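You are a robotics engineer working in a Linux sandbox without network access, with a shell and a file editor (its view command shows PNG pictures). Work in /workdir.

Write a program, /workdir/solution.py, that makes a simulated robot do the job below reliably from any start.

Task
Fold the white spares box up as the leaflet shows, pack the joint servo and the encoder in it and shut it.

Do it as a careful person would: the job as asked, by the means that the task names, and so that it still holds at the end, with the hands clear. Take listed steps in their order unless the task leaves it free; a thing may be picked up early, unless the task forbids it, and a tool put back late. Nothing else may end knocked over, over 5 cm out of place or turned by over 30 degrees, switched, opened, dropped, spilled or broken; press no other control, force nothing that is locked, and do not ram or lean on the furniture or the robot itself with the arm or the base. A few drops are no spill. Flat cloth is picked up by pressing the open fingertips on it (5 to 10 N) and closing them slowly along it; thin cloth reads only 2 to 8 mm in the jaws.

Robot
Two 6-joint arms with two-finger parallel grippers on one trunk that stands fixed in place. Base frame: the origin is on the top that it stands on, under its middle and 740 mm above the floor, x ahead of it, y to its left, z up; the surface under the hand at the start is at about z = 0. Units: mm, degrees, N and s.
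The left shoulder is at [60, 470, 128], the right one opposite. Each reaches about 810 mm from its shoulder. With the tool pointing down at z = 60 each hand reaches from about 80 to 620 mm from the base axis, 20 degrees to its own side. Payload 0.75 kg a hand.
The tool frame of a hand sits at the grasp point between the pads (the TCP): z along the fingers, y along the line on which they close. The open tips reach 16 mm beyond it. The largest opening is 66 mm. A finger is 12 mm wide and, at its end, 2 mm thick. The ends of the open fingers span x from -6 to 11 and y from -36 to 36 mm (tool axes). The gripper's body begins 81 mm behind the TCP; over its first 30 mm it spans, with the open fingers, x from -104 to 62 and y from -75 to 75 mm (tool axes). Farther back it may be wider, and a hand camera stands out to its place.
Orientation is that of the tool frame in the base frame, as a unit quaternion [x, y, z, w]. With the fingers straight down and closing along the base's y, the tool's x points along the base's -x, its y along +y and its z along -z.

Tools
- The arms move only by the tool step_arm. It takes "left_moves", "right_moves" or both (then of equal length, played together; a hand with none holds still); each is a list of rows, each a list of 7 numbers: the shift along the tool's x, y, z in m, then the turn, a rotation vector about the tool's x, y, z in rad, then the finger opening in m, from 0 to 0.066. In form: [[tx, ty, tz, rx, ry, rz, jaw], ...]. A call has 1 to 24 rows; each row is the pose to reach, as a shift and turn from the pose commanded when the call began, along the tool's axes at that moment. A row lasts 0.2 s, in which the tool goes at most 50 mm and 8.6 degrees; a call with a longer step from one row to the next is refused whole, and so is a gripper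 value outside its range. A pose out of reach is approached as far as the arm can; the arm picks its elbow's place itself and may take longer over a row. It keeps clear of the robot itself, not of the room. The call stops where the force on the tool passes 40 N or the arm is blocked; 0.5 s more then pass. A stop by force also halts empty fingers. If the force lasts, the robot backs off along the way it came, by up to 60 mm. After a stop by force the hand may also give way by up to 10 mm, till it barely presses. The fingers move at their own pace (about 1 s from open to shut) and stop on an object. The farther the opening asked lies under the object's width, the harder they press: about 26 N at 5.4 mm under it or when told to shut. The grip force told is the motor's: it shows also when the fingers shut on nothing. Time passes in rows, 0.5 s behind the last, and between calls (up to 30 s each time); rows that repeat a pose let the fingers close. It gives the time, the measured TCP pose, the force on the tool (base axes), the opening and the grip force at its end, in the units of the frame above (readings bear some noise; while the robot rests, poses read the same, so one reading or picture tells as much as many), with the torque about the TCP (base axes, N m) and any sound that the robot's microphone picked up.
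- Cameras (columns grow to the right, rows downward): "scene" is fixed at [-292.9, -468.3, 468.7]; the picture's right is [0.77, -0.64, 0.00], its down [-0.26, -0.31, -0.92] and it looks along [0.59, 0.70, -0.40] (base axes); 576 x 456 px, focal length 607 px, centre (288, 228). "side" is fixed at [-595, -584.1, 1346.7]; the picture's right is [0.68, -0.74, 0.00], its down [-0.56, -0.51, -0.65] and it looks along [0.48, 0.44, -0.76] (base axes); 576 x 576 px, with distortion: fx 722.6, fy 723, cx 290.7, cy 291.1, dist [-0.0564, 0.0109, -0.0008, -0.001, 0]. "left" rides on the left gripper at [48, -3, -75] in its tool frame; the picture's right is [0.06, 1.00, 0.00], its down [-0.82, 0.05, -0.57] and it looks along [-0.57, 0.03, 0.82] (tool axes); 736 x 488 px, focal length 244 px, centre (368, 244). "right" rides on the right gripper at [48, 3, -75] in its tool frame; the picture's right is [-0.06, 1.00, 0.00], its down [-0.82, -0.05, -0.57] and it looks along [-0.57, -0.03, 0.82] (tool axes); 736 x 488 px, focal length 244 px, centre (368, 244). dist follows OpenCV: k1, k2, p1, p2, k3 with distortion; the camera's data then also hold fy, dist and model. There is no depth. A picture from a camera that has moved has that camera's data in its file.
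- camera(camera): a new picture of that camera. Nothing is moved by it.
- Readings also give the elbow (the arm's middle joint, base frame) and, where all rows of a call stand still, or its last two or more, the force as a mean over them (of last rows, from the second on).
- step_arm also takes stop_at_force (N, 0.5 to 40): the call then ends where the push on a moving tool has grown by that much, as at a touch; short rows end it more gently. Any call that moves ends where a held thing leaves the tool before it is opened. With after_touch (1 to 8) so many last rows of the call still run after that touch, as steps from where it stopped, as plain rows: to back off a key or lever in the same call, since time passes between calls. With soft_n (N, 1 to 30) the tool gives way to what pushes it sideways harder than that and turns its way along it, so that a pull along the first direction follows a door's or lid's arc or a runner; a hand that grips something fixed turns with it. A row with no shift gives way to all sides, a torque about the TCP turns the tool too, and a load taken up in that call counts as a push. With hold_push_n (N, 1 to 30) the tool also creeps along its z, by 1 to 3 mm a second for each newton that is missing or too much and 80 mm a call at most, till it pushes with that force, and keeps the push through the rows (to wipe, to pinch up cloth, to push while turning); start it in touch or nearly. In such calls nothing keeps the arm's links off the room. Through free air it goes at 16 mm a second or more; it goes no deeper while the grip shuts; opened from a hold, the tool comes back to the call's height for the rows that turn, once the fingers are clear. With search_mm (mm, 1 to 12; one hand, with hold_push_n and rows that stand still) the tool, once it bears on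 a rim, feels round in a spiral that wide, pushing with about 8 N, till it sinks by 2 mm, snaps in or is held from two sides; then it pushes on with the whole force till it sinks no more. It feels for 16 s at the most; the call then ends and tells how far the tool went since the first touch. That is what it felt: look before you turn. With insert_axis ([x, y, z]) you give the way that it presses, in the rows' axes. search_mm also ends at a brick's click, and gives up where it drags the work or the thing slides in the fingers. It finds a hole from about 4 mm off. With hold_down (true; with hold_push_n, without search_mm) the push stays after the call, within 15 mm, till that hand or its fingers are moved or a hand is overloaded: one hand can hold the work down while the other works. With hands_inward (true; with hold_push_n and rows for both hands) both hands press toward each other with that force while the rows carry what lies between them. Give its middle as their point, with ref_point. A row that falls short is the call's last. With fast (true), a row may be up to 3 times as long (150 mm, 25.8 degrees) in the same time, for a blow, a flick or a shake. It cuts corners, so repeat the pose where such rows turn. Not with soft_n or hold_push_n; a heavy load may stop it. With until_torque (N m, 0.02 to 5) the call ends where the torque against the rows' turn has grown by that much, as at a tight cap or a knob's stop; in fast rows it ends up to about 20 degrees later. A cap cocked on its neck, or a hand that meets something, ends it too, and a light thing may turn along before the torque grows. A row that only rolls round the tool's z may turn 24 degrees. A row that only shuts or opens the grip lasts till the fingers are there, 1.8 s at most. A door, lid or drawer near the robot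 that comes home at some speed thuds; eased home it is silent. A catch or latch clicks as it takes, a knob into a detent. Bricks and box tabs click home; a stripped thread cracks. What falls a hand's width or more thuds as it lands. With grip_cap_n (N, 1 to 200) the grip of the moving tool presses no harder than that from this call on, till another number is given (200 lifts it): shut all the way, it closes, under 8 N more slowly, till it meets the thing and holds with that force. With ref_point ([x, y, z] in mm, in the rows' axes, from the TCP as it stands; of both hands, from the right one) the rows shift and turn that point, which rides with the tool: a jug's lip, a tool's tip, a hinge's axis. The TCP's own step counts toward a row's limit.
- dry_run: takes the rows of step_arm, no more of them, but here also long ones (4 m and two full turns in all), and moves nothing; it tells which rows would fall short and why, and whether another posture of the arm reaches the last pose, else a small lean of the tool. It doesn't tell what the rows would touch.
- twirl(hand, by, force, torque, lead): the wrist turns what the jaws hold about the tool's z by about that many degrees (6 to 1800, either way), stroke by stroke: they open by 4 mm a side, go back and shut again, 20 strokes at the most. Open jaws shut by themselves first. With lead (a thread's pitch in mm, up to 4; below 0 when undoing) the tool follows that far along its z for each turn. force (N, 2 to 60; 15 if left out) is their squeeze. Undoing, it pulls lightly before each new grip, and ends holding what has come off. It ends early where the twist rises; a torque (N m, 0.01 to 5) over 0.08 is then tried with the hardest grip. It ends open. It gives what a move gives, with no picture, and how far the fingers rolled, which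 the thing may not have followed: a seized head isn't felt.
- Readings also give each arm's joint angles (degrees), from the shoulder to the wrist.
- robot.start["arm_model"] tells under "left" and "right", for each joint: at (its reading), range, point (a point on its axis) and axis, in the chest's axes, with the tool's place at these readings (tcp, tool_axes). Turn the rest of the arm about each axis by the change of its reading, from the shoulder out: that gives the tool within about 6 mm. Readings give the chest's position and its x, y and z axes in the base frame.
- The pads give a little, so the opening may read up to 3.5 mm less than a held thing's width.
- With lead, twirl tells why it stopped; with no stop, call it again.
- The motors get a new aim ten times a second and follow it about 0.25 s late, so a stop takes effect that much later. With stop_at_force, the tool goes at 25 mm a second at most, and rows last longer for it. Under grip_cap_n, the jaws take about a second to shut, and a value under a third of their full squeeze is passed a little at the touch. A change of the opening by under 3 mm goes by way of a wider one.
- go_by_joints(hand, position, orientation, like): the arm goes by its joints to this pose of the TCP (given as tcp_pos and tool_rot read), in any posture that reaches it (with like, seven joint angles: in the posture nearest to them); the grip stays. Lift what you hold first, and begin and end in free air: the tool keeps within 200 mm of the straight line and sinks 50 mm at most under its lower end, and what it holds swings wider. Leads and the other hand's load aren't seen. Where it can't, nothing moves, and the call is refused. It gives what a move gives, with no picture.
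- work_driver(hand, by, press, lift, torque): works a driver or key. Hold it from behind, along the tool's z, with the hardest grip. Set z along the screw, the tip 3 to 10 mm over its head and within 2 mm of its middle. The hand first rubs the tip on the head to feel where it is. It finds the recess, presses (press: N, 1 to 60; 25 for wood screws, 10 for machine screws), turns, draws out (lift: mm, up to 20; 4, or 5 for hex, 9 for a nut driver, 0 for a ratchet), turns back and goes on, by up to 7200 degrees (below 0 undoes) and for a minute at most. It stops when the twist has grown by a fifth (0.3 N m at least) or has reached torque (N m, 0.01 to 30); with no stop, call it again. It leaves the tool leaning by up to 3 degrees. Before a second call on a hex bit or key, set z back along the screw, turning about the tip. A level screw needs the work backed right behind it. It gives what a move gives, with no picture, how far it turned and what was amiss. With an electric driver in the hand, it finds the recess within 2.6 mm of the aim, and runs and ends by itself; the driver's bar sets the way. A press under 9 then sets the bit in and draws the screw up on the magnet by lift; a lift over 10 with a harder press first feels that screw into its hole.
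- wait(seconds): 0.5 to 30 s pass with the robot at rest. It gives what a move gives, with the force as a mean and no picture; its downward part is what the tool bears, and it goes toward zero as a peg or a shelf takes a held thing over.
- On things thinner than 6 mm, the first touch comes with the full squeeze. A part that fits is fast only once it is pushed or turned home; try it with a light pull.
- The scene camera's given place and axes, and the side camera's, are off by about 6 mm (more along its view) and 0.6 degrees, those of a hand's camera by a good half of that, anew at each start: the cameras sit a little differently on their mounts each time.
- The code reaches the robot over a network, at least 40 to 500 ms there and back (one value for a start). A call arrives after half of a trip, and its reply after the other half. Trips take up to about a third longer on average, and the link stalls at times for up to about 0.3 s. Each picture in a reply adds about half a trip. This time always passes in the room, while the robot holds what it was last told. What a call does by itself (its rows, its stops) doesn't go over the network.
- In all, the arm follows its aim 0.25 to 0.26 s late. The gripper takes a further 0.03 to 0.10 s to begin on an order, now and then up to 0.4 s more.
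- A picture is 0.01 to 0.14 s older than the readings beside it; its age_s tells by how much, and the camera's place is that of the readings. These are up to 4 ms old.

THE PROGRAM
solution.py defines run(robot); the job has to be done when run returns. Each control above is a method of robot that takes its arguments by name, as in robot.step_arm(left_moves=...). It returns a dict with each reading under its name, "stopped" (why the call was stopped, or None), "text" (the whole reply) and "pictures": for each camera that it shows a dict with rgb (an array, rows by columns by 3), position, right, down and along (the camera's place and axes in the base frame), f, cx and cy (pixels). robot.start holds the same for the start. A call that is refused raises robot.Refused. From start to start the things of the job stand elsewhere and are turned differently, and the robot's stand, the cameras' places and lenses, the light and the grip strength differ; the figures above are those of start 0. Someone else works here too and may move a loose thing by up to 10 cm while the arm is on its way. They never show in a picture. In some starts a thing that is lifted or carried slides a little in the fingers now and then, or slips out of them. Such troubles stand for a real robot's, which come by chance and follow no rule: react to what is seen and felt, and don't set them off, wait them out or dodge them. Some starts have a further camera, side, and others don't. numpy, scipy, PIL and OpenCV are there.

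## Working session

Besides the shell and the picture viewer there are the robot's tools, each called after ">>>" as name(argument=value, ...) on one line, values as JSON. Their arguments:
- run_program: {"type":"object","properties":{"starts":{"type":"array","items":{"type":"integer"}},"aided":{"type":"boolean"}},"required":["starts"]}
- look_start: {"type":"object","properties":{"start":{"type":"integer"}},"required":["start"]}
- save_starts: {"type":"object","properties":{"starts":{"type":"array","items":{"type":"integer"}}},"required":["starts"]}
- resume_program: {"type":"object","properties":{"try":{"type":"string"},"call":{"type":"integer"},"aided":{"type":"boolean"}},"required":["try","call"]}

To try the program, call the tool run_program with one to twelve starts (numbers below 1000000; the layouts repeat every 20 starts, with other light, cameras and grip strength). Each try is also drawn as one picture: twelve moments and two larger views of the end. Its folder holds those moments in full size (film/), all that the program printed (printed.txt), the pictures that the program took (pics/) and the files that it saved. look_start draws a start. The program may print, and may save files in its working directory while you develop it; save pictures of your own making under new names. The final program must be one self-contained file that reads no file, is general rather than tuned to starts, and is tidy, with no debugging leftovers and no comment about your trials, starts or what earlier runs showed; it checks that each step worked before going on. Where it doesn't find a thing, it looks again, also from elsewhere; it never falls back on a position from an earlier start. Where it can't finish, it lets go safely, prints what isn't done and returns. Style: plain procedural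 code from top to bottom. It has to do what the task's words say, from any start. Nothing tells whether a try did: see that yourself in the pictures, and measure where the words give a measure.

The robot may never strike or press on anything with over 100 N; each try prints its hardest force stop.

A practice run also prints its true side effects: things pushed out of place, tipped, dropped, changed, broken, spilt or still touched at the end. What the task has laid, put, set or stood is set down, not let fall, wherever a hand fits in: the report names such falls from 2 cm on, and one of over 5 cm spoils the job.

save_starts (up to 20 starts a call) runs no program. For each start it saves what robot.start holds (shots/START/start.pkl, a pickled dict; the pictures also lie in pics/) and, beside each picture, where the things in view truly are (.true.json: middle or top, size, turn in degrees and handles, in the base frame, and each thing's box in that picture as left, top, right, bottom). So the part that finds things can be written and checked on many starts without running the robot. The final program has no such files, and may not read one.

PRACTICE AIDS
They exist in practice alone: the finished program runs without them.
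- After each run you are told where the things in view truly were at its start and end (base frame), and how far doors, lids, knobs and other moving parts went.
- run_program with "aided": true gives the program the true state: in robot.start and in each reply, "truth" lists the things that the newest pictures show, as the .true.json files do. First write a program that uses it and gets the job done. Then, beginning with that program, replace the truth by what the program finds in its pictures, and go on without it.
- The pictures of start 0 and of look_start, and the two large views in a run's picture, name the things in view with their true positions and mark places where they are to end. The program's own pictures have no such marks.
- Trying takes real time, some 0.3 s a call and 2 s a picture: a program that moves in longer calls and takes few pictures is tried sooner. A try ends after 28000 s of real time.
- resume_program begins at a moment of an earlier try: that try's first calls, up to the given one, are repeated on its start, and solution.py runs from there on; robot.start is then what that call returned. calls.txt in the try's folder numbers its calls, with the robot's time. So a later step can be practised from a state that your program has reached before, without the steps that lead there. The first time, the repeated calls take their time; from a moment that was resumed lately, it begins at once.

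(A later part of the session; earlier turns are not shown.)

>>> run_program(starts=[401,403,405,406,409,411,417])

```text
start 401: the program ran to its end; ended at 991 s after 385 calls; force stops 0; side effects: none; picture: runs/068_start401/film.png
truly, at the start (base frame, mm): white spares box middle [168.0, 152.0, 2.0], turned 33.0 degrees; joint servo middle [115.0, -192.0, 10.0], turned 126.0 degrees; white spares box inside top [168.0, 153.0, 3.0], turned 33.0 degrees; encoder middle [334.0, -138.0, 10.0], turned 148.0 degrees; white spares box right front ear middle [312.0, 116.0, 2.0], turned to -0.0 degrees (shut 90.0, open 0.0); leaflet middle [508.0, 107.0, 133.0], turned -92.0 degrees; white spares box right side middle [253.0, 207.0, 2.0], turned to -0.0 degrees (shut 90.0, open 0.0); white spares box front wall middle [226.0, 62.0, 2.0], turned to -0.0 degrees (shut 90.0, open 0.0); white spares box wall top middle [241.0, 39.0, 2.0], turned to -0.0 degrees (shut 90.0, open 0.0); white spares box inner wall middle [256.0, 16.0, 2.0], turned to 0.0 degrees (shut 90.0, open 0.0); yellow patch lead middle [302.0, -291.0, 3.0]; white spares box left front ear middle [142.0, 7.0, 2.0], turned to -0.0 degrees (shut 90.0, open 0.0); red patch lead middle [217.0, -291.0, 3.0]; blue patch lead middle [387.0, -292.0, 3.0]; white spares box right back ear middle [196.0, 295.0, 2.0], turned to 0.0 degrees (shut 90.0, open 0.0); white spares box back wall middle [111.0, 241.0, 2.0], turned to -0.0 degrees (shut 90.0, open 0.0)
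truly, at the end (base frame, mm): white spares box middle [208.0, 37.0, 2.0], turned 3.0 degrees; joint servo middle [232.0, 41.0, 13.0], turned 93.0 degrees; white spares box inside top [208.0, 38.0, 3.0], turned 3.0 degrees; encoder middle [173.0, 38.0, 13.0], turned 93.0 degrees; white spares box wall top middle [212.0, -42.0, 51.0], turned to 87.6 degrees (shut 90.0, open 0.0); white spares box lid flap middle [212.0, -34.0, 33.0], turned to 87.8 degrees (shut 90.0, open 0.0); white spares box front wall middle [212.0, -45.0, 26.0], turned to 89.4 degrees (shut 90.0, open 0.0); white spares box inner wall middle [212.0, -38.0, 27.0], turned to 91.6 degrees (shut 90.0, open 0.0); white spares box right front ear middle [259.0, -39.0, 26.0], turned to 89.6 degrees (shut 90.0, open 0.0); white spares box left front ear middle [165.0, -44.0, 26.0], turned to 89.6 degrees (shut 90.0, open 0.0); white spares box back wall middle [204.0, 119.0, 26.0], turned to 87.3 degrees (shut 90.0, open 0.0); white spares box right back ear middle [253.0, 117.0, 26.0], turned to 89.4 degrees (shut 90.0, open 0.0); white spares box lid middle [208.0, 44.0, 52.0], turned to 91.7 degrees (shut 90.0, open 0.0); white spares box left back ear middle [156.0, 113.0, 26.0], turned to 89.4 degrees (shut 90.0, open 0.0); white spares box right side middle [285.0, 40.0, 26.0], turned to 90.4 degrees (shut 90.0, open 0.0); white spares box left lid wing middle [136.0, 37.0, 33.0], turned to 87.9 degrees (shut 90.0, open 0.0)
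truly, parts that move: white spares box right front ear turns from 90 (shut) to 0 (open) degrees: -0 at the start, -74.9 to 155 on the way, 89.6 at the end; white spares box right side turns from 90 (shut) to 0 (open) degrees: -0 at the start, -0 to 159.8 on the way, 90.4 at the end; white spares box front wall turns from 90 (shut) to 0 (open) degrees: -0 at the start, -0.1 to 91 on the way, 89.4 at the end; white spares box wall top turns from 90 (shut) to 0 (open) degrees: -0 at the start, -0.8 to 97.3 on the way, 87.6 at the end; white spares box inner wall turns from 90 (shut) to 0 (open) degrees: 0 at the start, 0 to 109.4 on the way, 91.6 at the end; white spares box left front ear turns from 90 (shut) to 0 (open) degrees: -0 at the start, -66.1 to 154.1 on the way, 89.6 at the end; white spares box right back ear turns from 90 (shut) to 0 (open) degrees: 0 at the start, -74.9 to 154.8 on the way, 89.4 at the end; white spares box back wall turns from 90 (shut) to 0 (open) degrees: -0 at the start, -0.1 to 90.5 on the way, 87.3 at the end
The box is folded, packed and shut.

start 403: the program ran to its end; ended at 936 s after 385 calls; force stops 0; side effects: none; picture: runs/068_start403/film.png
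truly, at the start (base frame, mm): white spares box middle [189.0, 95.0, 2.0], turned -21.0 degrees; joint servo middle [121.0, -183.0, 10.0], turned -42.0 degrees; white spares box inside top [190.0, 97.0, 3.0], turned -21.0 degrees; encoder middle [273.0, -154.0, 10.0], turned 55.0 degrees; white spares box right side middle [284.0, 59.0, 2.0], turned to -0.0 degrees (shut 90.0, open 0.0); white spares box right front ear middle [246.0, -41.0, 2.0], turned to -0.0 degrees (shut 90.0, open 0.0); white spares box right back ear middle [321.0, 158.0, 2.0], turned to 0.0 degrees (shut 90.0, open 0.0); leaflet middle [563.0, 121.0, 133.0], turned -87.0 degrees; yellow patch lead middle [352.0, -291.0, 3.0]; red patch lead middle [267.0, -291.0, 3.0]; white spares box front wall middle [152.0, -4.0, 2.0], turned to -0.0 degrees (shut 90.0, open 0.0); white spares box back wall middle [227.0, 194.0, 2.0], turned to -0.0 degrees (shut 90.0, open 0.0); white spares box wall top middle [142.0, -30.0, 2.0], turned to -0.0 degrees (shut 90.0, open 0.0); white spares box right lid wing middle [349.0, 259.0, 2.0], turned to 0.0 degrees (shut 90.0, open 0.0); blue patch lead middle [437.0, -292.0, 3.0]; white spares box inner wall middle [132.0, -56.0, 2.0], turned to 0.0 degrees (shut 90.0, open 0.0)
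truly, at the end (base frame, mm): white spares box middle [205.0, 37.0, 2.0], turned 4.0 degrees; joint servo middle [242.0, 43.0, 13.0], turned -87.0 degrees; white spares box inside top [205.0, 39.0, 3.0], turned 4.0 degrees; encoder middle [170.0, 38.0, 13.0], turned 93.0 degrees; white spares box wall top middle [210.0, -41.0, 50.0], turned to 93.1 degrees (shut 90.0, open 0.0); white spares box lid flap middle [209.0, -33.0, 31.0], turned to 87.3 degrees (shut 90.0, open 0.0); white spares box front wall middle [210.0, -44.0, 26.0], turned to 89.4 degrees (shut 90.0, open 0.0); white spares box right front ear middle [257.0, -38.0, 26.0], turned to 89.6 degrees (shut 90.0, open 0.0); white spares box inner wall middle [210.0, -37.0, 26.0], turned to 86.0 degrees (shut 90.0, open 0.0); white spares box back wall middle [200.0, 120.0, 26.0], turned to 87.4 degrees (shut 90.0, open 0.0); white spares box left front ear middle [163.0, -44.0, 26.0], turned to 89.6 degrees (shut 90.0, open 0.0); white spares box right back ear middle [249.0, 119.0, 26.0], turned to 89.4 degrees (shut 90.0, open 0.0); white spares box lid middle [205.0, 45.0, 51.0], turned to 92.3 degrees (shut 90.0, open 0.0); white spares box left back ear middle [151.0, 113.0, 26.0], turned to 89.4 degrees (shut 90.0, open 0.0); white spares box right lid wing middle [277.0, 46.0, 32.0], turned to 87.9 degrees (shut 90.0, open 0.0); white spares box right side middle [281.0, 42.0, 26.0], turned to 89.9 degrees (shut 90.0, open 0.0)
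truly, parts that move: white spares box right side turns from 90 (shut) to 0 (open) degrees: -0 at the start, -0 to 159.7 on the way, 89.9 at the end; white spares box right front ear turns from 90 (shut) to 0 (open) degrees: -0 at the start, -74.5 to 153.6 on the way, 89.6 at the end; white spares box right back ear turns from 90 (shut) to 0 (open) degrees: 0 at the start, -74.5 to 154.2 on the way, 89.4 at the end; white spares box front wall turns from 90 (shut) to 0 (open) degrees: -0 at the start, -0.1 to 91.3 on the way, 89.4 at the end; white spares box back wall turns from 90 (shut) to 0 (open) degrees: -0 at the start, -0.1 to 90.5 on the way, 87.4 at the end; white spares box wall top turns from 90 (shut) to 0 (open) degrees: -0 at the start, -1.4 to 97.2 on the way, 93.1 at the end; white spares box right lid wing turns from 90 (shut) to 0 (open) degrees: 0 at the start, 0 to 150.5 on the way, 87.9 at the end; white spares box inner wall turns from 90 (shut) to 0 (open) degrees: 0 at the start, 0 to 109.7 on the way, 86 at the end
The box is folded, packed and shut.

start 405: the program ran to its end; ended at 204 s after 108 calls; force stops 0; side effects: none; picture: runs/068_start405/film.png
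truly, at the start (base frame, mm): white spares box middle [265.0, 118.0, 2.0], turned -17.0 degrees; joint servo middle [335.0, -181.0, 10.0], turned -85.0 degrees; white spares box inside top [265.0, 119.0, 3.0], turned -17.0 degrees; encoder middle [128.0, -68.0, 10.0], turned -166.0 degrees; white spares box right side middle [361.0, 88.0, 2.0], turned to -0.0 degrees (shut 90.0, open 0.0); white spares box right back ear middle [393.0, 189.0, 2.0], turned to 0.0 degrees (shut 90.0, open 0.0); white spares box right front ear middle [329.0, -15.0, 2.0], turned to -0.0 degrees (shut 90.0, open 0.0); white spares box back wall middle [296.0, 219.0, 2.0], turned to -0.0 degrees (shut 90.0, open 0.0); white spares box inner wall middle [217.0, -37.0, 2.0], turned to 0.0 degrees (shut 90.0, open 0.0); white spares box front wall middle [233.0, 16.0, 2.0], turned to -0.0 degrees (shut 90.0, open 0.0); white spares box wall top middle [225.0, -11.0, 2.0], turned to -0.0 degrees (shut 90.0, open 0.0); red patch lead middle [317.0, -291.0, 3.0]; white spares box left side middle [168.0, 148.0, 2.0], turned to -0.0 degrees (shut 90.0, open 0.0); yellow patch lead middle [402.0, -291.0, 3.0]; white spares box right lid wing middle [414.0, 292.0, 2.0], turned to 0.0 degrees (shut 90.0, open 0.0); white spares box left back ear middle [200.0, 248.0, 2.0], turned to 0.0 degrees (shut 90.0, open 0.0)
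truly, at the end (base frame, mm): white spares box middle [265.0, 118.0, 2.0], turned -17.0 degrees; joint servo middle [120.0, -220.0, 10.0], turned 90.0 degrees; white spares box inside top [265.0, 119.0, 3.0], turned -17.0 degrees; encoder middle [80.0, -19.0, 10.0], turned -169.0 degrees; white spares box left lid wing middle [240.0, 345.0, 2.0], turned to 0.0 degrees (shut 90.0, open 0.0); white spares box lid middle [326.0, 316.0, 2.0], turned to 0.0 degrees (shut 90.0, open 0.0); white spares box left back ear middle [200.0, 248.0, 2.0], turned to 0.0 degrees (shut 90.0, open 0.0); white spares box back wall middle [296.0, 219.0, 2.0], turned to -0.0 degrees (shut 90.0, open 0.0); white spares box right front ear middle [329.0, -15.0, 2.0], turned to -0.0 degrees (shut 90.0, open 0.0); white spares box inner wall middle [217.0, -37.0, 2.0], turned to 0.0 degrees (shut 90.0, open 0.0); red patch lead middle [317.0, -291.0, 3.0]; white spares box wall top middle [225.0, -11.0, 2.0], turned to -0.0 degrees (shut 90.0, open 0.0); white spares box lid flap middle [355.0, 408.0, 2.0], turned to 0.0 degrees (shut 90.0, open 0.0); white spares box right lid wing middle [414.0, 292.0, 2.0], turned to 0.0 degrees (shut 90.0, open 0.0); yellow patch lead middle [402.0, -291.0, 3.0]; white spares box front wall middle [233.0, 16.0, 2.0], turned to -0.0 degrees (shut 90.0, open 0.0)
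truly, parts that move: white spares box right side turns from 90 (shut) to 0 (open) degrees: -0 at the start, -0 to -0 on the way, -0 at the end; white spares box right back ear turns from 90 (shut) to 0 (open) degrees: 0 at the start, 0 to 0 on the way, 0 at the end; white spares box right front ear turns from 90 (shut) to 0 (open) degrees: -0 at the start, -0 to -0 on the way, -0 at the end; white spares box back wall turns from 90 (shut) to 0 (open) degrees: -0 at the start, -0 to -0 on the way, -0 at the end; white spares box inner wall turns from 90 (shut) to 0 (open) degrees: 0 at the start, 0 to 0 on the way, 0 at the end; white spares box front wall turns from 90 (shut) to 0 (open) degrees: -0 at the start, -0 to -0 on the way, -0 at the end; white spares box wall top turns from 90 (shut) to 0 (open) degrees: -0 at the start, -0 to -0 on the way, -0 at the end; white spares box left side turns from 90 (shut) to 0 (open) degrees: -0 at the start, -0 to -0 on the way, -0 at the end
setting the encoder aside: the encoder isn't in the fingers
setting the encoder aside: the hand has no room to take the encoder
setting the encoder aside: the hand has no room to take the encoder
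setting the encoder aside: the hand has no room to take the encoder
setting the encoder aside: the hand has no room to take the encoder
setting the encoder aside: the hand has no room to take the encoder
setting the encoder aside: the hand has no room to take the encoder
setting the encoder aside: the hand has no room to take the encoder
Gave up: the parts could not be set aside. Not done: fold the right side up, fold the left side up, fold the back ears in, fold the front ears in, roll the front wall over, crease the back wall, raise the back wall, fold the wings in, fold the flap in, pack the servo, pack the encoder, shut the lid.

start 406: the program ran to its end; ended at 986 s after 359 calls; force stops 0; side effects: none; picture: runs/068_start406/film.png
truly, at the start (base frame, mm): white spares box middle [269.0, 125.0, 2.0], turned 18.0 degrees; joint servo middle [169.0, -41.0, 11.0], turned -146.0 degrees; white spares box inside top [268.0, 127.0, 3.0], turned 18.0 degrees; encoder middle [491.0, -20.0, 10.0], turned 148.0 degrees; white spares box inner wall middle [318.0, -29.0, 2.0], turned to 0.0 degrees (shut 90.0, open 0.0); white spares box wall top middle [310.0, -2.0, 2.0], turned to 0.0 degrees (shut 90.0, open 0.0); white spares box front wall middle [301.0, 24.0, 2.0], turned to -0.0 degrees (shut 90.0, open 0.0); white spares box right front ear middle [398.0, 54.0, 2.0], turned to -0.0 degrees (shut 90.0, open 0.0); white spares box right back ear middle [333.0, 257.0, 2.0], turned to 0.0 degrees (shut 90.0, open 0.0); white spares box left front ear middle [205.0, -8.0, 2.0], turned to -0.0 degrees (shut 90.0, open 0.0); white spares box right side middle [365.0, 156.0, 2.0], turned to -0.0 degrees (shut 90.0, open 0.0); white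 spares box back wall middle [237.0, 227.0, 2.0], turned to -0.0 degrees (shut 90.0, open 0.0); red patch lead middle [317.0, -241.0, 3.0]; yellow patch lead middle [402.0, -241.0, 3.0]; white spares box right lid wing middle [292.0, 354.0, 2.0], turned to 0.0 degrees (shut 90.0, open 0.0); leaflet middle [592.0, 251.0, 133.0], turned -98.0 degrees
truly, at the end (base frame, mm): white spares box middle [205.0, 34.0, 2.0], turned 4.0 degrees; joint servo middle [240.0, 39.0, 13.0], turned -86.0 degrees; white spares box inside top [205.0, 35.0, 3.0], turned 4.0 degrees; encoder middle [169.0, 33.0, 13.0], turned 94.0 degrees; white spares box wall top middle [211.0, -45.0, 51.0], turned to 89.6 degrees (shut 90.0, open 0.0); white spares box lid flap middle [210.0, -36.0, 33.0], turned to 87.7 degrees (shut 90.0, open 0.0); white spares box front wall middle [211.0, -48.0, 26.0], turned to 89.4 degrees (shut 90.0, open 0.0); white spares box inner wall middle [210.0, -41.0, 26.0], turned to 89.6 degrees (shut 90.0, open 0.0); white spares box right front ear middle [258.0, -41.0, 26.0], turned to 89.6 degrees (shut 90.0, open 0.0); white spares box left front ear middle [164.0, -48.0, 26.0], turned to 89.6 degrees (shut 90.0, open 0.0); white spares box back wall middle [199.0, 116.0, 26.0], turned to 87.3 degrees (shut 90.0, open 0.0); white spares box right back ear middle [248.0, 116.0, 26.0], turned to 89.4 degrees (shut 90.0, open 0.0); white spares box lid middle [204.0, 41.0, 52.0], turned to 91.7 degrees (shut 90.0, open 0.0); white spares box left back ear middle [150.0, 108.0, 26.0], turned to 89.4 degrees (shut 90.0, open 0.0); white spares box right lid wing middle [277.0, 43.0, 33.0], turned to 88.0 degrees (shut 90.0, open 0.0); white spares box right side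 middle [281.0, 39.0, 26.0], turned to 90.4 degrees (shut 90.0, open 0.0)
truly, parts that move: white spares box inner wall turns from 90 (shut) to 0 (open) degrees: 0 at the start, 0 to 109.5 on the way, 89.6 at the end; white spares box wall top turns from 90 (shut) to 0 (open) degrees: 0 at the start, -0.9 to 97.1 on the way, 89.6 at the end; white spares box front wall turns from 90 (shut) to 0 (open) degrees: -0 at the start, -0.1 to 91 on the way, 89.4 at the end; white spares box right front ear turns from 90 (shut) to 0 (open) degrees: -0 at the start, -76.5 to 153.3 on the way, 89.6 at the end; white spares box right back ear turns from 90 (shut) to 0 (open) degrees: 0 at the start, -76.4 to 154.2 on the way, 89.4 at the end; white spares box left front ear turns from 90 (shut) to 0 (open) degrees: -0 at the start, -64.9 to 155.1 on the way, 89.6 at the end; white spares box right side turns from 90 (shut) to 0 (open) degrees: -0 at the start, -0 to 160.3 on the way, 90.4 at the end; white spares box back wall turns from 90 (shut) to 0 (open) degrees: -0 at the start, -0.1 to 90.5 on the way, 87.3 at the end
The box is folded, packed and shut.

start 409: the program ran to its end; ended at 987 s after 358 calls; force stops 0; side effects: none; picture: runs/068_start409/film.png
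truly, at the start (base frame, mm): white spares box middle [249.0, -54.0, 2.0], turned 5.0 degrees; joint servo middle [93.0, -165.0, 10.0], turned -78.0 degrees; white spares box inside top [249.0, -53.0, 3.0], turned 5.0 degrees; encoder middle [82.0, -291.0, 10.0], turned 38.0 degrees; red patch lead middle [217.0, -341.0, 3.0]; red banana plug middle [237.0, -443.0, 6.0], turned -100.0 degrees; yellow banana plug middle [282.0, -443.0, 6.0], turned -70.0 degrees; yellow patch lead middle [302.0, -341.0, 3.0]; red banana plug middle [197.0, -443.0, 6.0], turned -100.0 degrees; yellow banana plug middle [322.0, -443.0, 6.0], turned -93.0 degrees; blue banana plug middle [367.0, -443.0, 6.0], turned -96.0 degrees; blue patch lead middle [387.0, -342.0, 3.0]; white spares box inner wall middle [262.0, -216.0, 2.0], turned to 0.0 degrees (shut 90.0, open 0.0); blue banana plug middle [407.0, -443.0, 6.0], turned -80.0 degrees; white spares box wall top middle [260.0, -188.0, 2.0], turned to -0.0 degrees (shut 90.0, open 0.0); white spares box front wall middle [258.0, -160.0, 2.0], turned to -0.0 degrees (shut 90.0, open 0.0)
truly, at the end (base frame, mm): white spares box middle [207.0, 33.0, 2.0], turned 1.0 degrees; joint servo middle [243.0, 35.0, 13.0], turned -88.0 degrees; white spares box inside top [207.0, 35.0, 3.0], turned 1.0 degrees; encoder middle [170.0, 33.0, 13.0], turned 92.0 degrees; white spares box wall top middle [209.0, -45.0, 51.0], turned to 89.2 degrees (shut 90.0, open 0.0); white spares box lid flap middle [209.0, -37.0, 33.0], turned to 87.8 degrees (shut 90.0, open 0.0); white spares box front wall middle [209.0, -48.0, 26.0], turned to 89.4 degrees (shut 90.0, open 0.0); white spares box right front ear middle [256.0, -44.0, 26.0], turned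 to 89.6 degrees (shut 90.0, open 0.0); white spares box inner wall middle [209.0, -41.0, 26.0], turned to 90.0 degrees (shut 90.0, open 0.0); white spares box back wall middle [205.0, 116.0, 26.0], turned to 87.3 degrees (shut 90.0, open 0.0); white spares box left front ear middle [162.0, -46.0, 26.0], turned to 89.6 degrees (shut 90.0, open 0.0); white spares box right back ear middle [254.0, 113.0, 26.0], turned to 89.4 degrees (shut 90.0, open 0.0); white spares box lid middle [207.0, 41.0, 52.0], turned to 91.6 degrees (shut 90.0, open 0.0); white spares box left back ear middle [157.0, 111.0, 26.0], turned to 89.4 degrees (shut 90.0, open 0.0); white spares box right lid wing middle [280.0, 39.0, 33.0], turned to 88.2 degrees (shut 90.0, open 0.0); white spares box right side middle [284.0, 35.0, 26.0], turned to 90.3 degrees (shut 90.0, open 0.0)
truly, parts that move: white spares box inner wall turns from 90 (shut) to 0 (open) degrees: 0 at the start, -0.1 to 109.2 on the way, 90 at the end; white spares box wall top turns from 90 (shut) to 0 (open) degrees: -0 at the start, -1.5 to 97.2 on the way, 89.2 at the end; white spares box front wall turns from 90 (shut) to 0 (open) degrees: -0 at the start, -0.2 to 91 on the way, 89.4 at the end; white spares box lid flap turns from 90 (shut) to 0 (open) degrees: 0 at the start, -16.8 to 104.5 on the way, 87.8 at the end; white spares box lid turns from 90 (shut) to 0 (open) degrees: 0 at the start, -1.7 to 91.6 on the way, 91.6 at the end; white spares box right lid wing turns from 90 (shut) to 0 (open) degrees: 0 at the start, 0 to 150.9 on the way, 88.2 at the end; white spares box left lid wing turns from 90 (shut) to 0 (open) degrees: 0 at the start, 0 to 150.7 on the way, 88.2 at the end; white spares box back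 wall turns from 90 (shut) to 0 (open) degrees: -0 at the start, -0.1 to 90.5 on the way, 87.3 at the end
The box is folded, packed and shut.

start 411: the program ran to its end; ended at 957 s after 358 calls; force stops 0; side effects: none; picture: runs/068_start411/film.png
truly, at the start (base frame, mm): white spares box middle [225.0, 24.0, 2.0], turned 18.0 degrees; joint servo middle [158.0, -214.0, 10.0], turned -31.0 degrees; white spares box inside top [225.0, 25.0, 3.0], turned 18.0 degrees; encoder middle [461.0, -129.0, 10.0], turned -26.0 degrees; white spares box right side middle [322.0, 55.0, 2.0], turned to -0.0 degrees (shut 90.0, open 0.0); white spares box right front ear middle [354.0, -48.0, 2.0], turned to -0.0 degrees (shut 90.0, open 0.0); white spares box right back ear middle [289.0, 155.0, 2.0], turned to 0.0 degrees (shut 90.0, open 0.0); white spares box front wall middle [258.0, -77.0, 2.0], turned to -0.0 degrees (shut 90.0, open 0.0); white spares box wall top middle [266.0, -104.0, 2.0], turned to -0.0 degrees (shut 90.0, open 0.0); white spares box back wall middle [193.0, 125.0, 2.0], turned to -0.0 degrees (shut 90.0, open 0.0); white spares box inner wall middle [275.0, -130.0, 2.0], turned to 0.0 degrees (shut 90.0, open 0.0); leaflet middle [607.0, 26.0, 133.0], turned -90.0 degrees; red banana plug middle [337.0, -393.0, 6.0], turned -100.0 degrees; yellow banana plug middle [382.0, -393.0, 6.0], turned -70.0 degrees; red patch lead middle [317.0, -291.0, 3.0]; yellow patch lead middle [402.0, -291.0, 3.0]
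truly, at the end (base frame, mm): white spares box middle [201.0, 37.0, 2.0], turned 2.0 degrees; joint servo middle [237.0, 39.0, 13.0], turned -88.0 degrees; white spares box inside top [201.0, 38.0, 3.0], turned 2.0 degrees; encoder middle [171.0, 36.0, 13.0], turned -91.0 degrees; white spares box wall top middle [204.0, -42.0, 51.0], turned to 90.5 degrees (shut 90.0, open 0.0); white spares box lid flap middle [204.0, -34.0, 31.0], turned to 87.2 degrees (shut 90.0, open 0.0); white spares box front wall middle [204.0, -45.0, 26.0], turned to 89.4 degrees (shut 90.0, open 0.0); white spares box right front ear middle [251.0, -40.0, 26.0], turned to 89.6 degrees (shut 90.0, open 0.0); white spares box inner wall middle [204.0, -38.0, 26.0], turned to 88.6 degrees (shut 90.0, open 0.0); white spares box left front ear middle [157.0, -44.0, 26.0], turned to 89.6 degrees (shut 90.0, open 0.0); white spares box back wall middle [198.0, 119.0, 26.0], turned to 87.4 degrees (shut 90.0, open 0.0); white spares box right back ear middle [247.0, 117.0, 26.0], turned to 89.4 degrees (shut 90.0, open 0.0); white spares box lid middle [201.0, 44.0, 51.0], turned to 92.3 degrees (shut 90.0, open 0.0); white spares box left back ear middle [149.0, 113.0, 26.0], turned to 89.5 degrees (shut 90.0, open 0.0); white spares box right lid wing middle [274.0, 43.0, 32.0], turned to 87.9 degrees (shut 90.0, open 0.0); white spares box right side middle [278.0, 40.0, 26.0], turned to 89.9 degrees (shut 90.0, open 0.0)
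truly, parts that move: white spares box right side turns from 90 (shut) to 0 (open) degrees: -0 at the start, -0 to 160.2 on the way, 89.9 at the end; white spares box right front ear turns from 90 (shut) to 0 (open) degrees: -0 at the start, -76.2 to 153 on the way, 89.6 at the end; white spares box right back ear turns from 90 (shut) to 0 (open) degrees: 0 at the start, -76.2 to 154.8 on the way, 89.4 at the end; white spares box front wall turns from 90 (shut) to 0 (open) degrees: -0 at the start, -0.2 to 90.9 on the way, 89.4 at the end; white spares box wall top turns from 90 (shut) to 0 (open) degrees: -0 at the start, -1.4 to 97.4 on the way, 90.5 at the end; white spares box back wall turns from 90 (shut) to 0 (open) degrees: -0 at the start, -0.1 to 90.5 on the way, 87.4 at the end; white spares box inner wall turns from 90 (shut) to 0 (open) degrees: 0 at the start, 0 to 109.2 on the way, 88.6 at the end; white spares box right lid wing turns from 90 (shut) to 0 (open) degrees: 0 at the start, 0 to 148.8 on the way, 87.9 at the end
The box is folded, packed and shut.

start 417: the program ran to its end; ended at 991 s after 379 calls; force stops 0; side effects: none; picture: runs/068_start417/film.png
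truly, at the start (base frame, mm): white spares box middle [317.0, 138.0, 2.0], turned 22.0 degrees; joint servo middle [217.0, -92.0, 10.0], turned 4.0 degrees; white spares box inside top [316.0, 140.0, 3.0], turned 22.0 degrees; encoder middle [330.0, -153.0, 10.0], turned -61.0 degrees; white spares box right side middle [410.0, 176.0, 2.0], turned to -0.0 degrees (shut 90.0, open 0.0); leaflet middle [578.0, 148.0, 133.0], turned -87.0 degrees; white spares box inner wall middle [377.0, -11.0, 2.0], turned to 0.0 degrees (shut 90.0, open 0.0); white spares box right front ear middle [451.0, 77.0, 2.0], turned to -0.0 degrees (shut 90.0, open 0.0); white spares box wall top middle [367.0, 14.0, 2.0], turned to -0.0 degrees (shut 90.0, open 0.0); white spares box right back ear middle [371.0, 274.0, 2.0], turned to 0.0 degrees (shut 90.0, open 0.0); white spares box left front ear middle [263.0, 1.0, 2.0], turned to -0.0 degrees (shut 90.0, open 0.0); white spares box front wall middle [356.0, 40.0, 2.0], turned to -0.0 degrees (shut 90.0, open 0.0); white spares box back wall middle [277.0, 237.0, 2.0], turned to -0.0 degrees (shut 90.0, open 0.0); white spares box left side middle [223.0, 101.0, 2.0], turned to -0.0 degrees (shut 90.0, open 0.0); red patch lead middle [317.0, -291.0, 3.0]; yellow patch lead middle [402.0, -291.0, 3.0]
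truly, at the end (base frame, mm): white spares box middle [206.0, 34.0, 2.0], turned 4.0 degrees; joint servo middle [229.0, 38.0, 13.0], turned 94.0 degrees; white spares box inside top [206.0, 35.0, 3.0], turned 4.0 degrees; encoder middle [175.0, 34.0, 13.0], turned -86.0 degrees; white spares box wall top middle [211.0, -45.0, 51.0], turned to 90.6 degrees (shut 90.0, open 0.0); white spares box lid flap middle [211.0, -36.0, 33.0], turned to 87.7 degrees (shut 90.0, open 0.0); white spares box front wall middle [212.0, -48.0, 26.0], turned to 89.4 degrees (shut 90.0, open 0.0); white spares box inner wall middle [211.0, -41.0, 26.0], turned to 88.6 degrees (shut 90.0, open 0.0); white spares box right front ear middle [258.0, -41.0, 26.0], turned to 89.6 degrees (shut 90.0, open 0.0); white spares box left front ear middle [164.0, -48.0, 26.0], turned to 89.6 degrees (shut 90.0, open 0.0); white spares box back wall middle [201.0, 116.0, 26.0], turned to 87.3 degrees (shut 90.0, open 0.0); white spares box lid middle [206.0, 41.0, 52.0], turned to 91.8 degrees (shut 90.0, open 0.0); white spares box left back ear middle [152.0, 109.0, 26.0], turned to 89.4 degrees (shut 90.0, open 0.0); white spares box right lid wing middle [278.0, 42.0, 33.0], turned to 87.9 degrees (shut 90.0, open 0.0); white spares box right side middle [282.0, 39.0, 26.0], turned to 90.1 degrees (shut 90.0, open 0.0); white spares box left lid wing middle [133.0, 33.0, 33.0], turned to 88.2 degrees (shut 90.0, open 0.0)
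truly, parts that move: white spares box right side turns from 90 (shut) to 0 (open) degrees: -0 at the start, -0 to 159.5 on the way, 90.1 at the end; white spares box inner wall turns from 90 (shut) to 0 (open) degrees: 0 at the start, 0 to 109.3 on the way, 88.6 at the end; white spares box right front ear turns from 90 (shut) to 0 (open) degrees: -0 at the start, -73.9 to 154.4 on the way, 89.6 at the end; white spares box wall top turns from 90 (shut) to 0 (open) degrees: -0 at the start, -0.9 to 97.1 on the way, 90.6 at the end; white spares box right back ear turns from 90 (shut) to 0 (open) degrees: 0 at the start, -73.9 to 153.5 on the way, 89.4 at the end; white spares box left front ear turns from 90 (shut) to 0 (open) degrees: -0 at the start, -65.3 to 154.7 on the way, 89.6 at the end; white spares box front wall turns from 90 (shut) to 0 (open) degrees: -0 at the start, -0.1 to 91.2 on the way, 89.4 at the end; white spares box back wall turns from 90 (shut) to 0 (open) degrees: -0 at the start, -0.1 to 90.5 on the way, 87.3 at the end
The box is folded, packed and shut.
```

```bash
cd /workdir; cmp solution.py tmp/solution_068.py; ls runs/068_start405/film; sed -n 26,62p runs/068_start405/calls.txt | tr '\n' ';'; ls runs/068_start405/pics/*.png | sed 's/.*\///' | tr '\n' ' '; cat tmp/reach.py
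```

```text
00_0s.png
01_12s.png
02_34s.png
03_48s.png
04_60s.png
05_79s.png
06_91s.png
07_116s.png
08_133s.png
09_152s.png
10_186s.png
11_204s.png
26 53.4 s step_arm;27 55.5 s step_arm;28 55.7 s camera;29 57.5 s step_arm;30 57.7 s camera;31 59.5 s step_arm;32 59.7 s camera;33 67.0 s step_arm;34 70.5 s step_arm;35 72.2 s step_arm;36 72.4 s camera;37 74.2 s step_arm;38 76.8 s step_arm;39 79.3 s step_arm;40 81.0 s step_arm;41 85.0 s step_arm;42 89.0 s step_arm;43 91.4 s step_arm;44 94.6 s step_arm;45 95.9 s step_arm;46 97.9 s step_arm;47 98.0 s camera;48 99.8 s step_arm;49 100.0 s camera;50 101.8 s step_arm;51 102.0 s camera;52 109.9 s step_arm;53 111.6 s step_arm;54 111.8 s camera;55 113.7 s step_arm;56 116.3 s step_arm;57 119.2 s step_arm;58 120.9 s step_arm;59 125.2 s step_arm;60 126.5 s step_arm;61 130.9 s step_arm;62 131.1 s camera;000_left.png 000_right.png 000_scene.png 000_side.png 006_left.png 009_left.png 011_left.png 014_left.png 016_left.png 020_right.png 023_right.png 025_right.png 028_right.png 030_right.png 036_right.png 038_right.png 041_right.png 047_right.png 062_right.png 064_right.png 066_right.png 070_right.png 080_right.png 083_right.png 085_right.png 089_right.png 091_right.png 093_right.png 097_right.png 099_right.png 101_right.png 105_right.png 107_right.png 109_right.png 113_right.png 115_right.png 117_right.png 121_right.png 123_right.png 125_right.png 129_right.png 131_right.png 133_right.png import sys;sys.path[:0]=['/workdir/tmp','/workdir/dev']
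from fake import *
r=Fake(11);stubs(r);r.check_gaps=False;state['clear y']=40;anchor(r);set_box([207,40,0],0)
A={}
for a in AFTER[:9]: A.update(a)
box.update(angles=A,loose=set());r.held=40
def spot(v,name,pat=LABEL_UP): return [dict(items[name],seen=True)]
seeing.spot_part=M.spot_part=spot
rng=np.random.default_rng(int(sys.argv[1]))
for y in range(120,-381,-50):
    row=''
    for x in range(0,601,50):
        if abs(x-207)<110 and y>-90 or np.hypot(x,y)<80 or np.hypot(x-60,y+470)<150: row+='    ';continue
        o=''
        for name in PARTS:
            yaw=rng.uniform(-180,180)
            items['servo']=dict(name='servo',p=np.array([238,40,0.]),yaw=90,patterns=LABEL_UP,seen=True)
            items['encoder']=dict(name='encoder',p=np.array([100,-600,0.]),yaw=90,patterns=LABEL_UP,seen=True)
            items[name]=dict(name=name,p=np.array([x,y,0.]),yaw=yaw,patterns=LABEL_UP,seen=True)
            move(r,'right',parked('right'));stand_back(r,0,165,25)
            try: pack(r);o+='.'
            except Trouble as t:
                o+='r' if 'no room' in str(t) else 'X'
                if o[-1]=='X':
                    import traceback;tb=t.__traceback__;L=[]
                    while tb: L.append(tb);tb=tb.tb_next
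                    g=L[-1].tb_frame.f_locals;q=inverse('right',g['tip']-g['R']@TIP,g['R'],g['before'])
                    print('    ',name,x,y,int(yaw),[f'{l.tb_frame.f_code.co_name}:{l.tb_lineno}' for l in L[1:-2]],g['tip'],q,g['R'][:,2]*100)
        row+=' '+o+' '
    print(f'{y:5d}',row,flush=True)
print('     ',''.join(f'{x:4d}' for x in range(0,601,50)))
```

View /workdir/runs/068_start405/film.png

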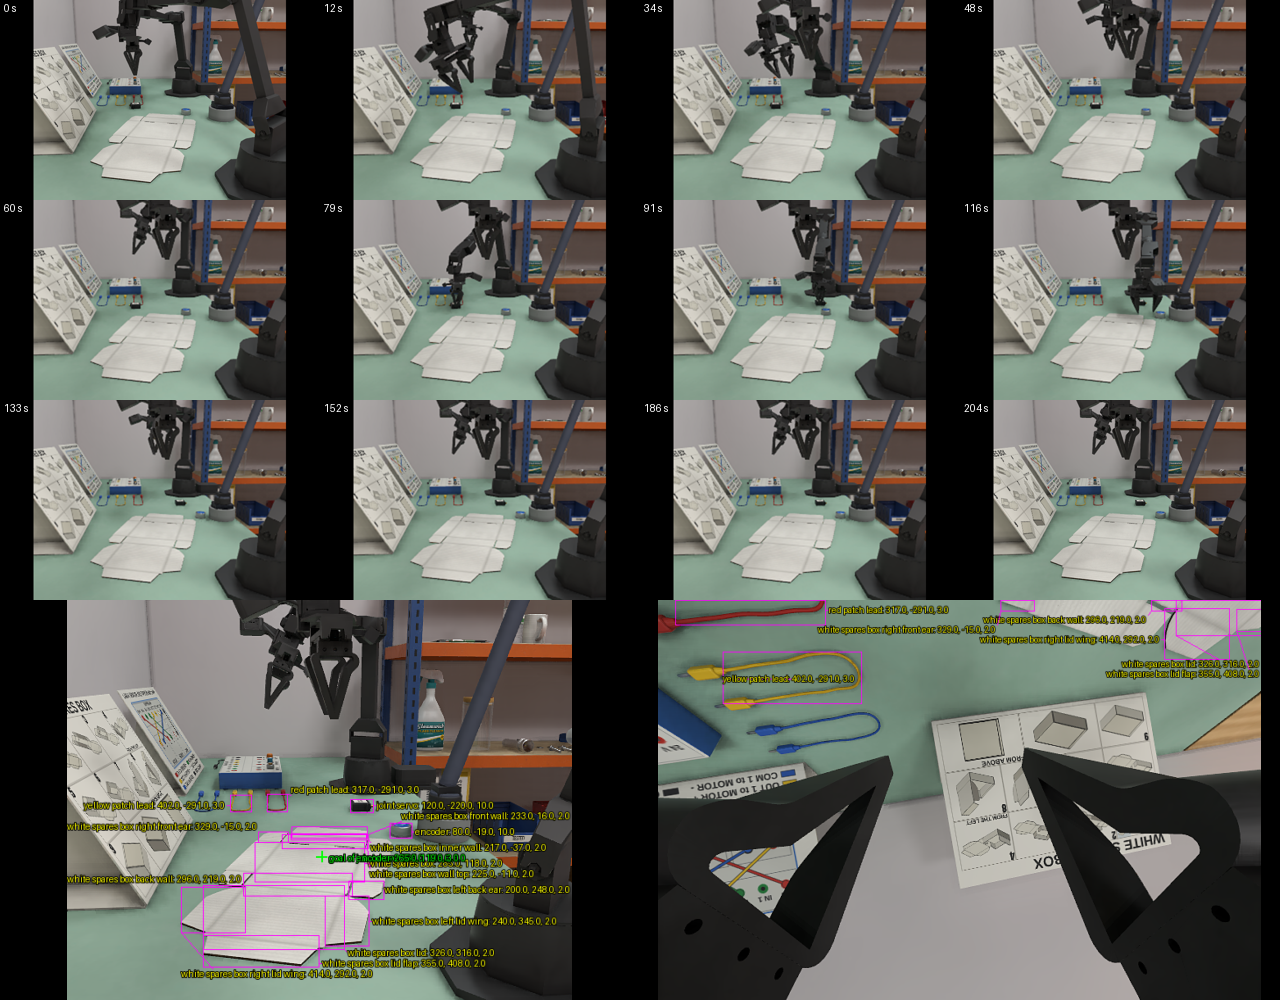

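```bash
cd /workdir; wc -l dev/*.py solution.py
```

```text
    49 dev/clear.py
    94 dev/harness.py
   287 dev/motion.py
   146 dev/seeing.py
    21 dev/t_track.py
   660 dev/task.py
   506 dev/vision.py
  1568 solution.py
  3331 total
```

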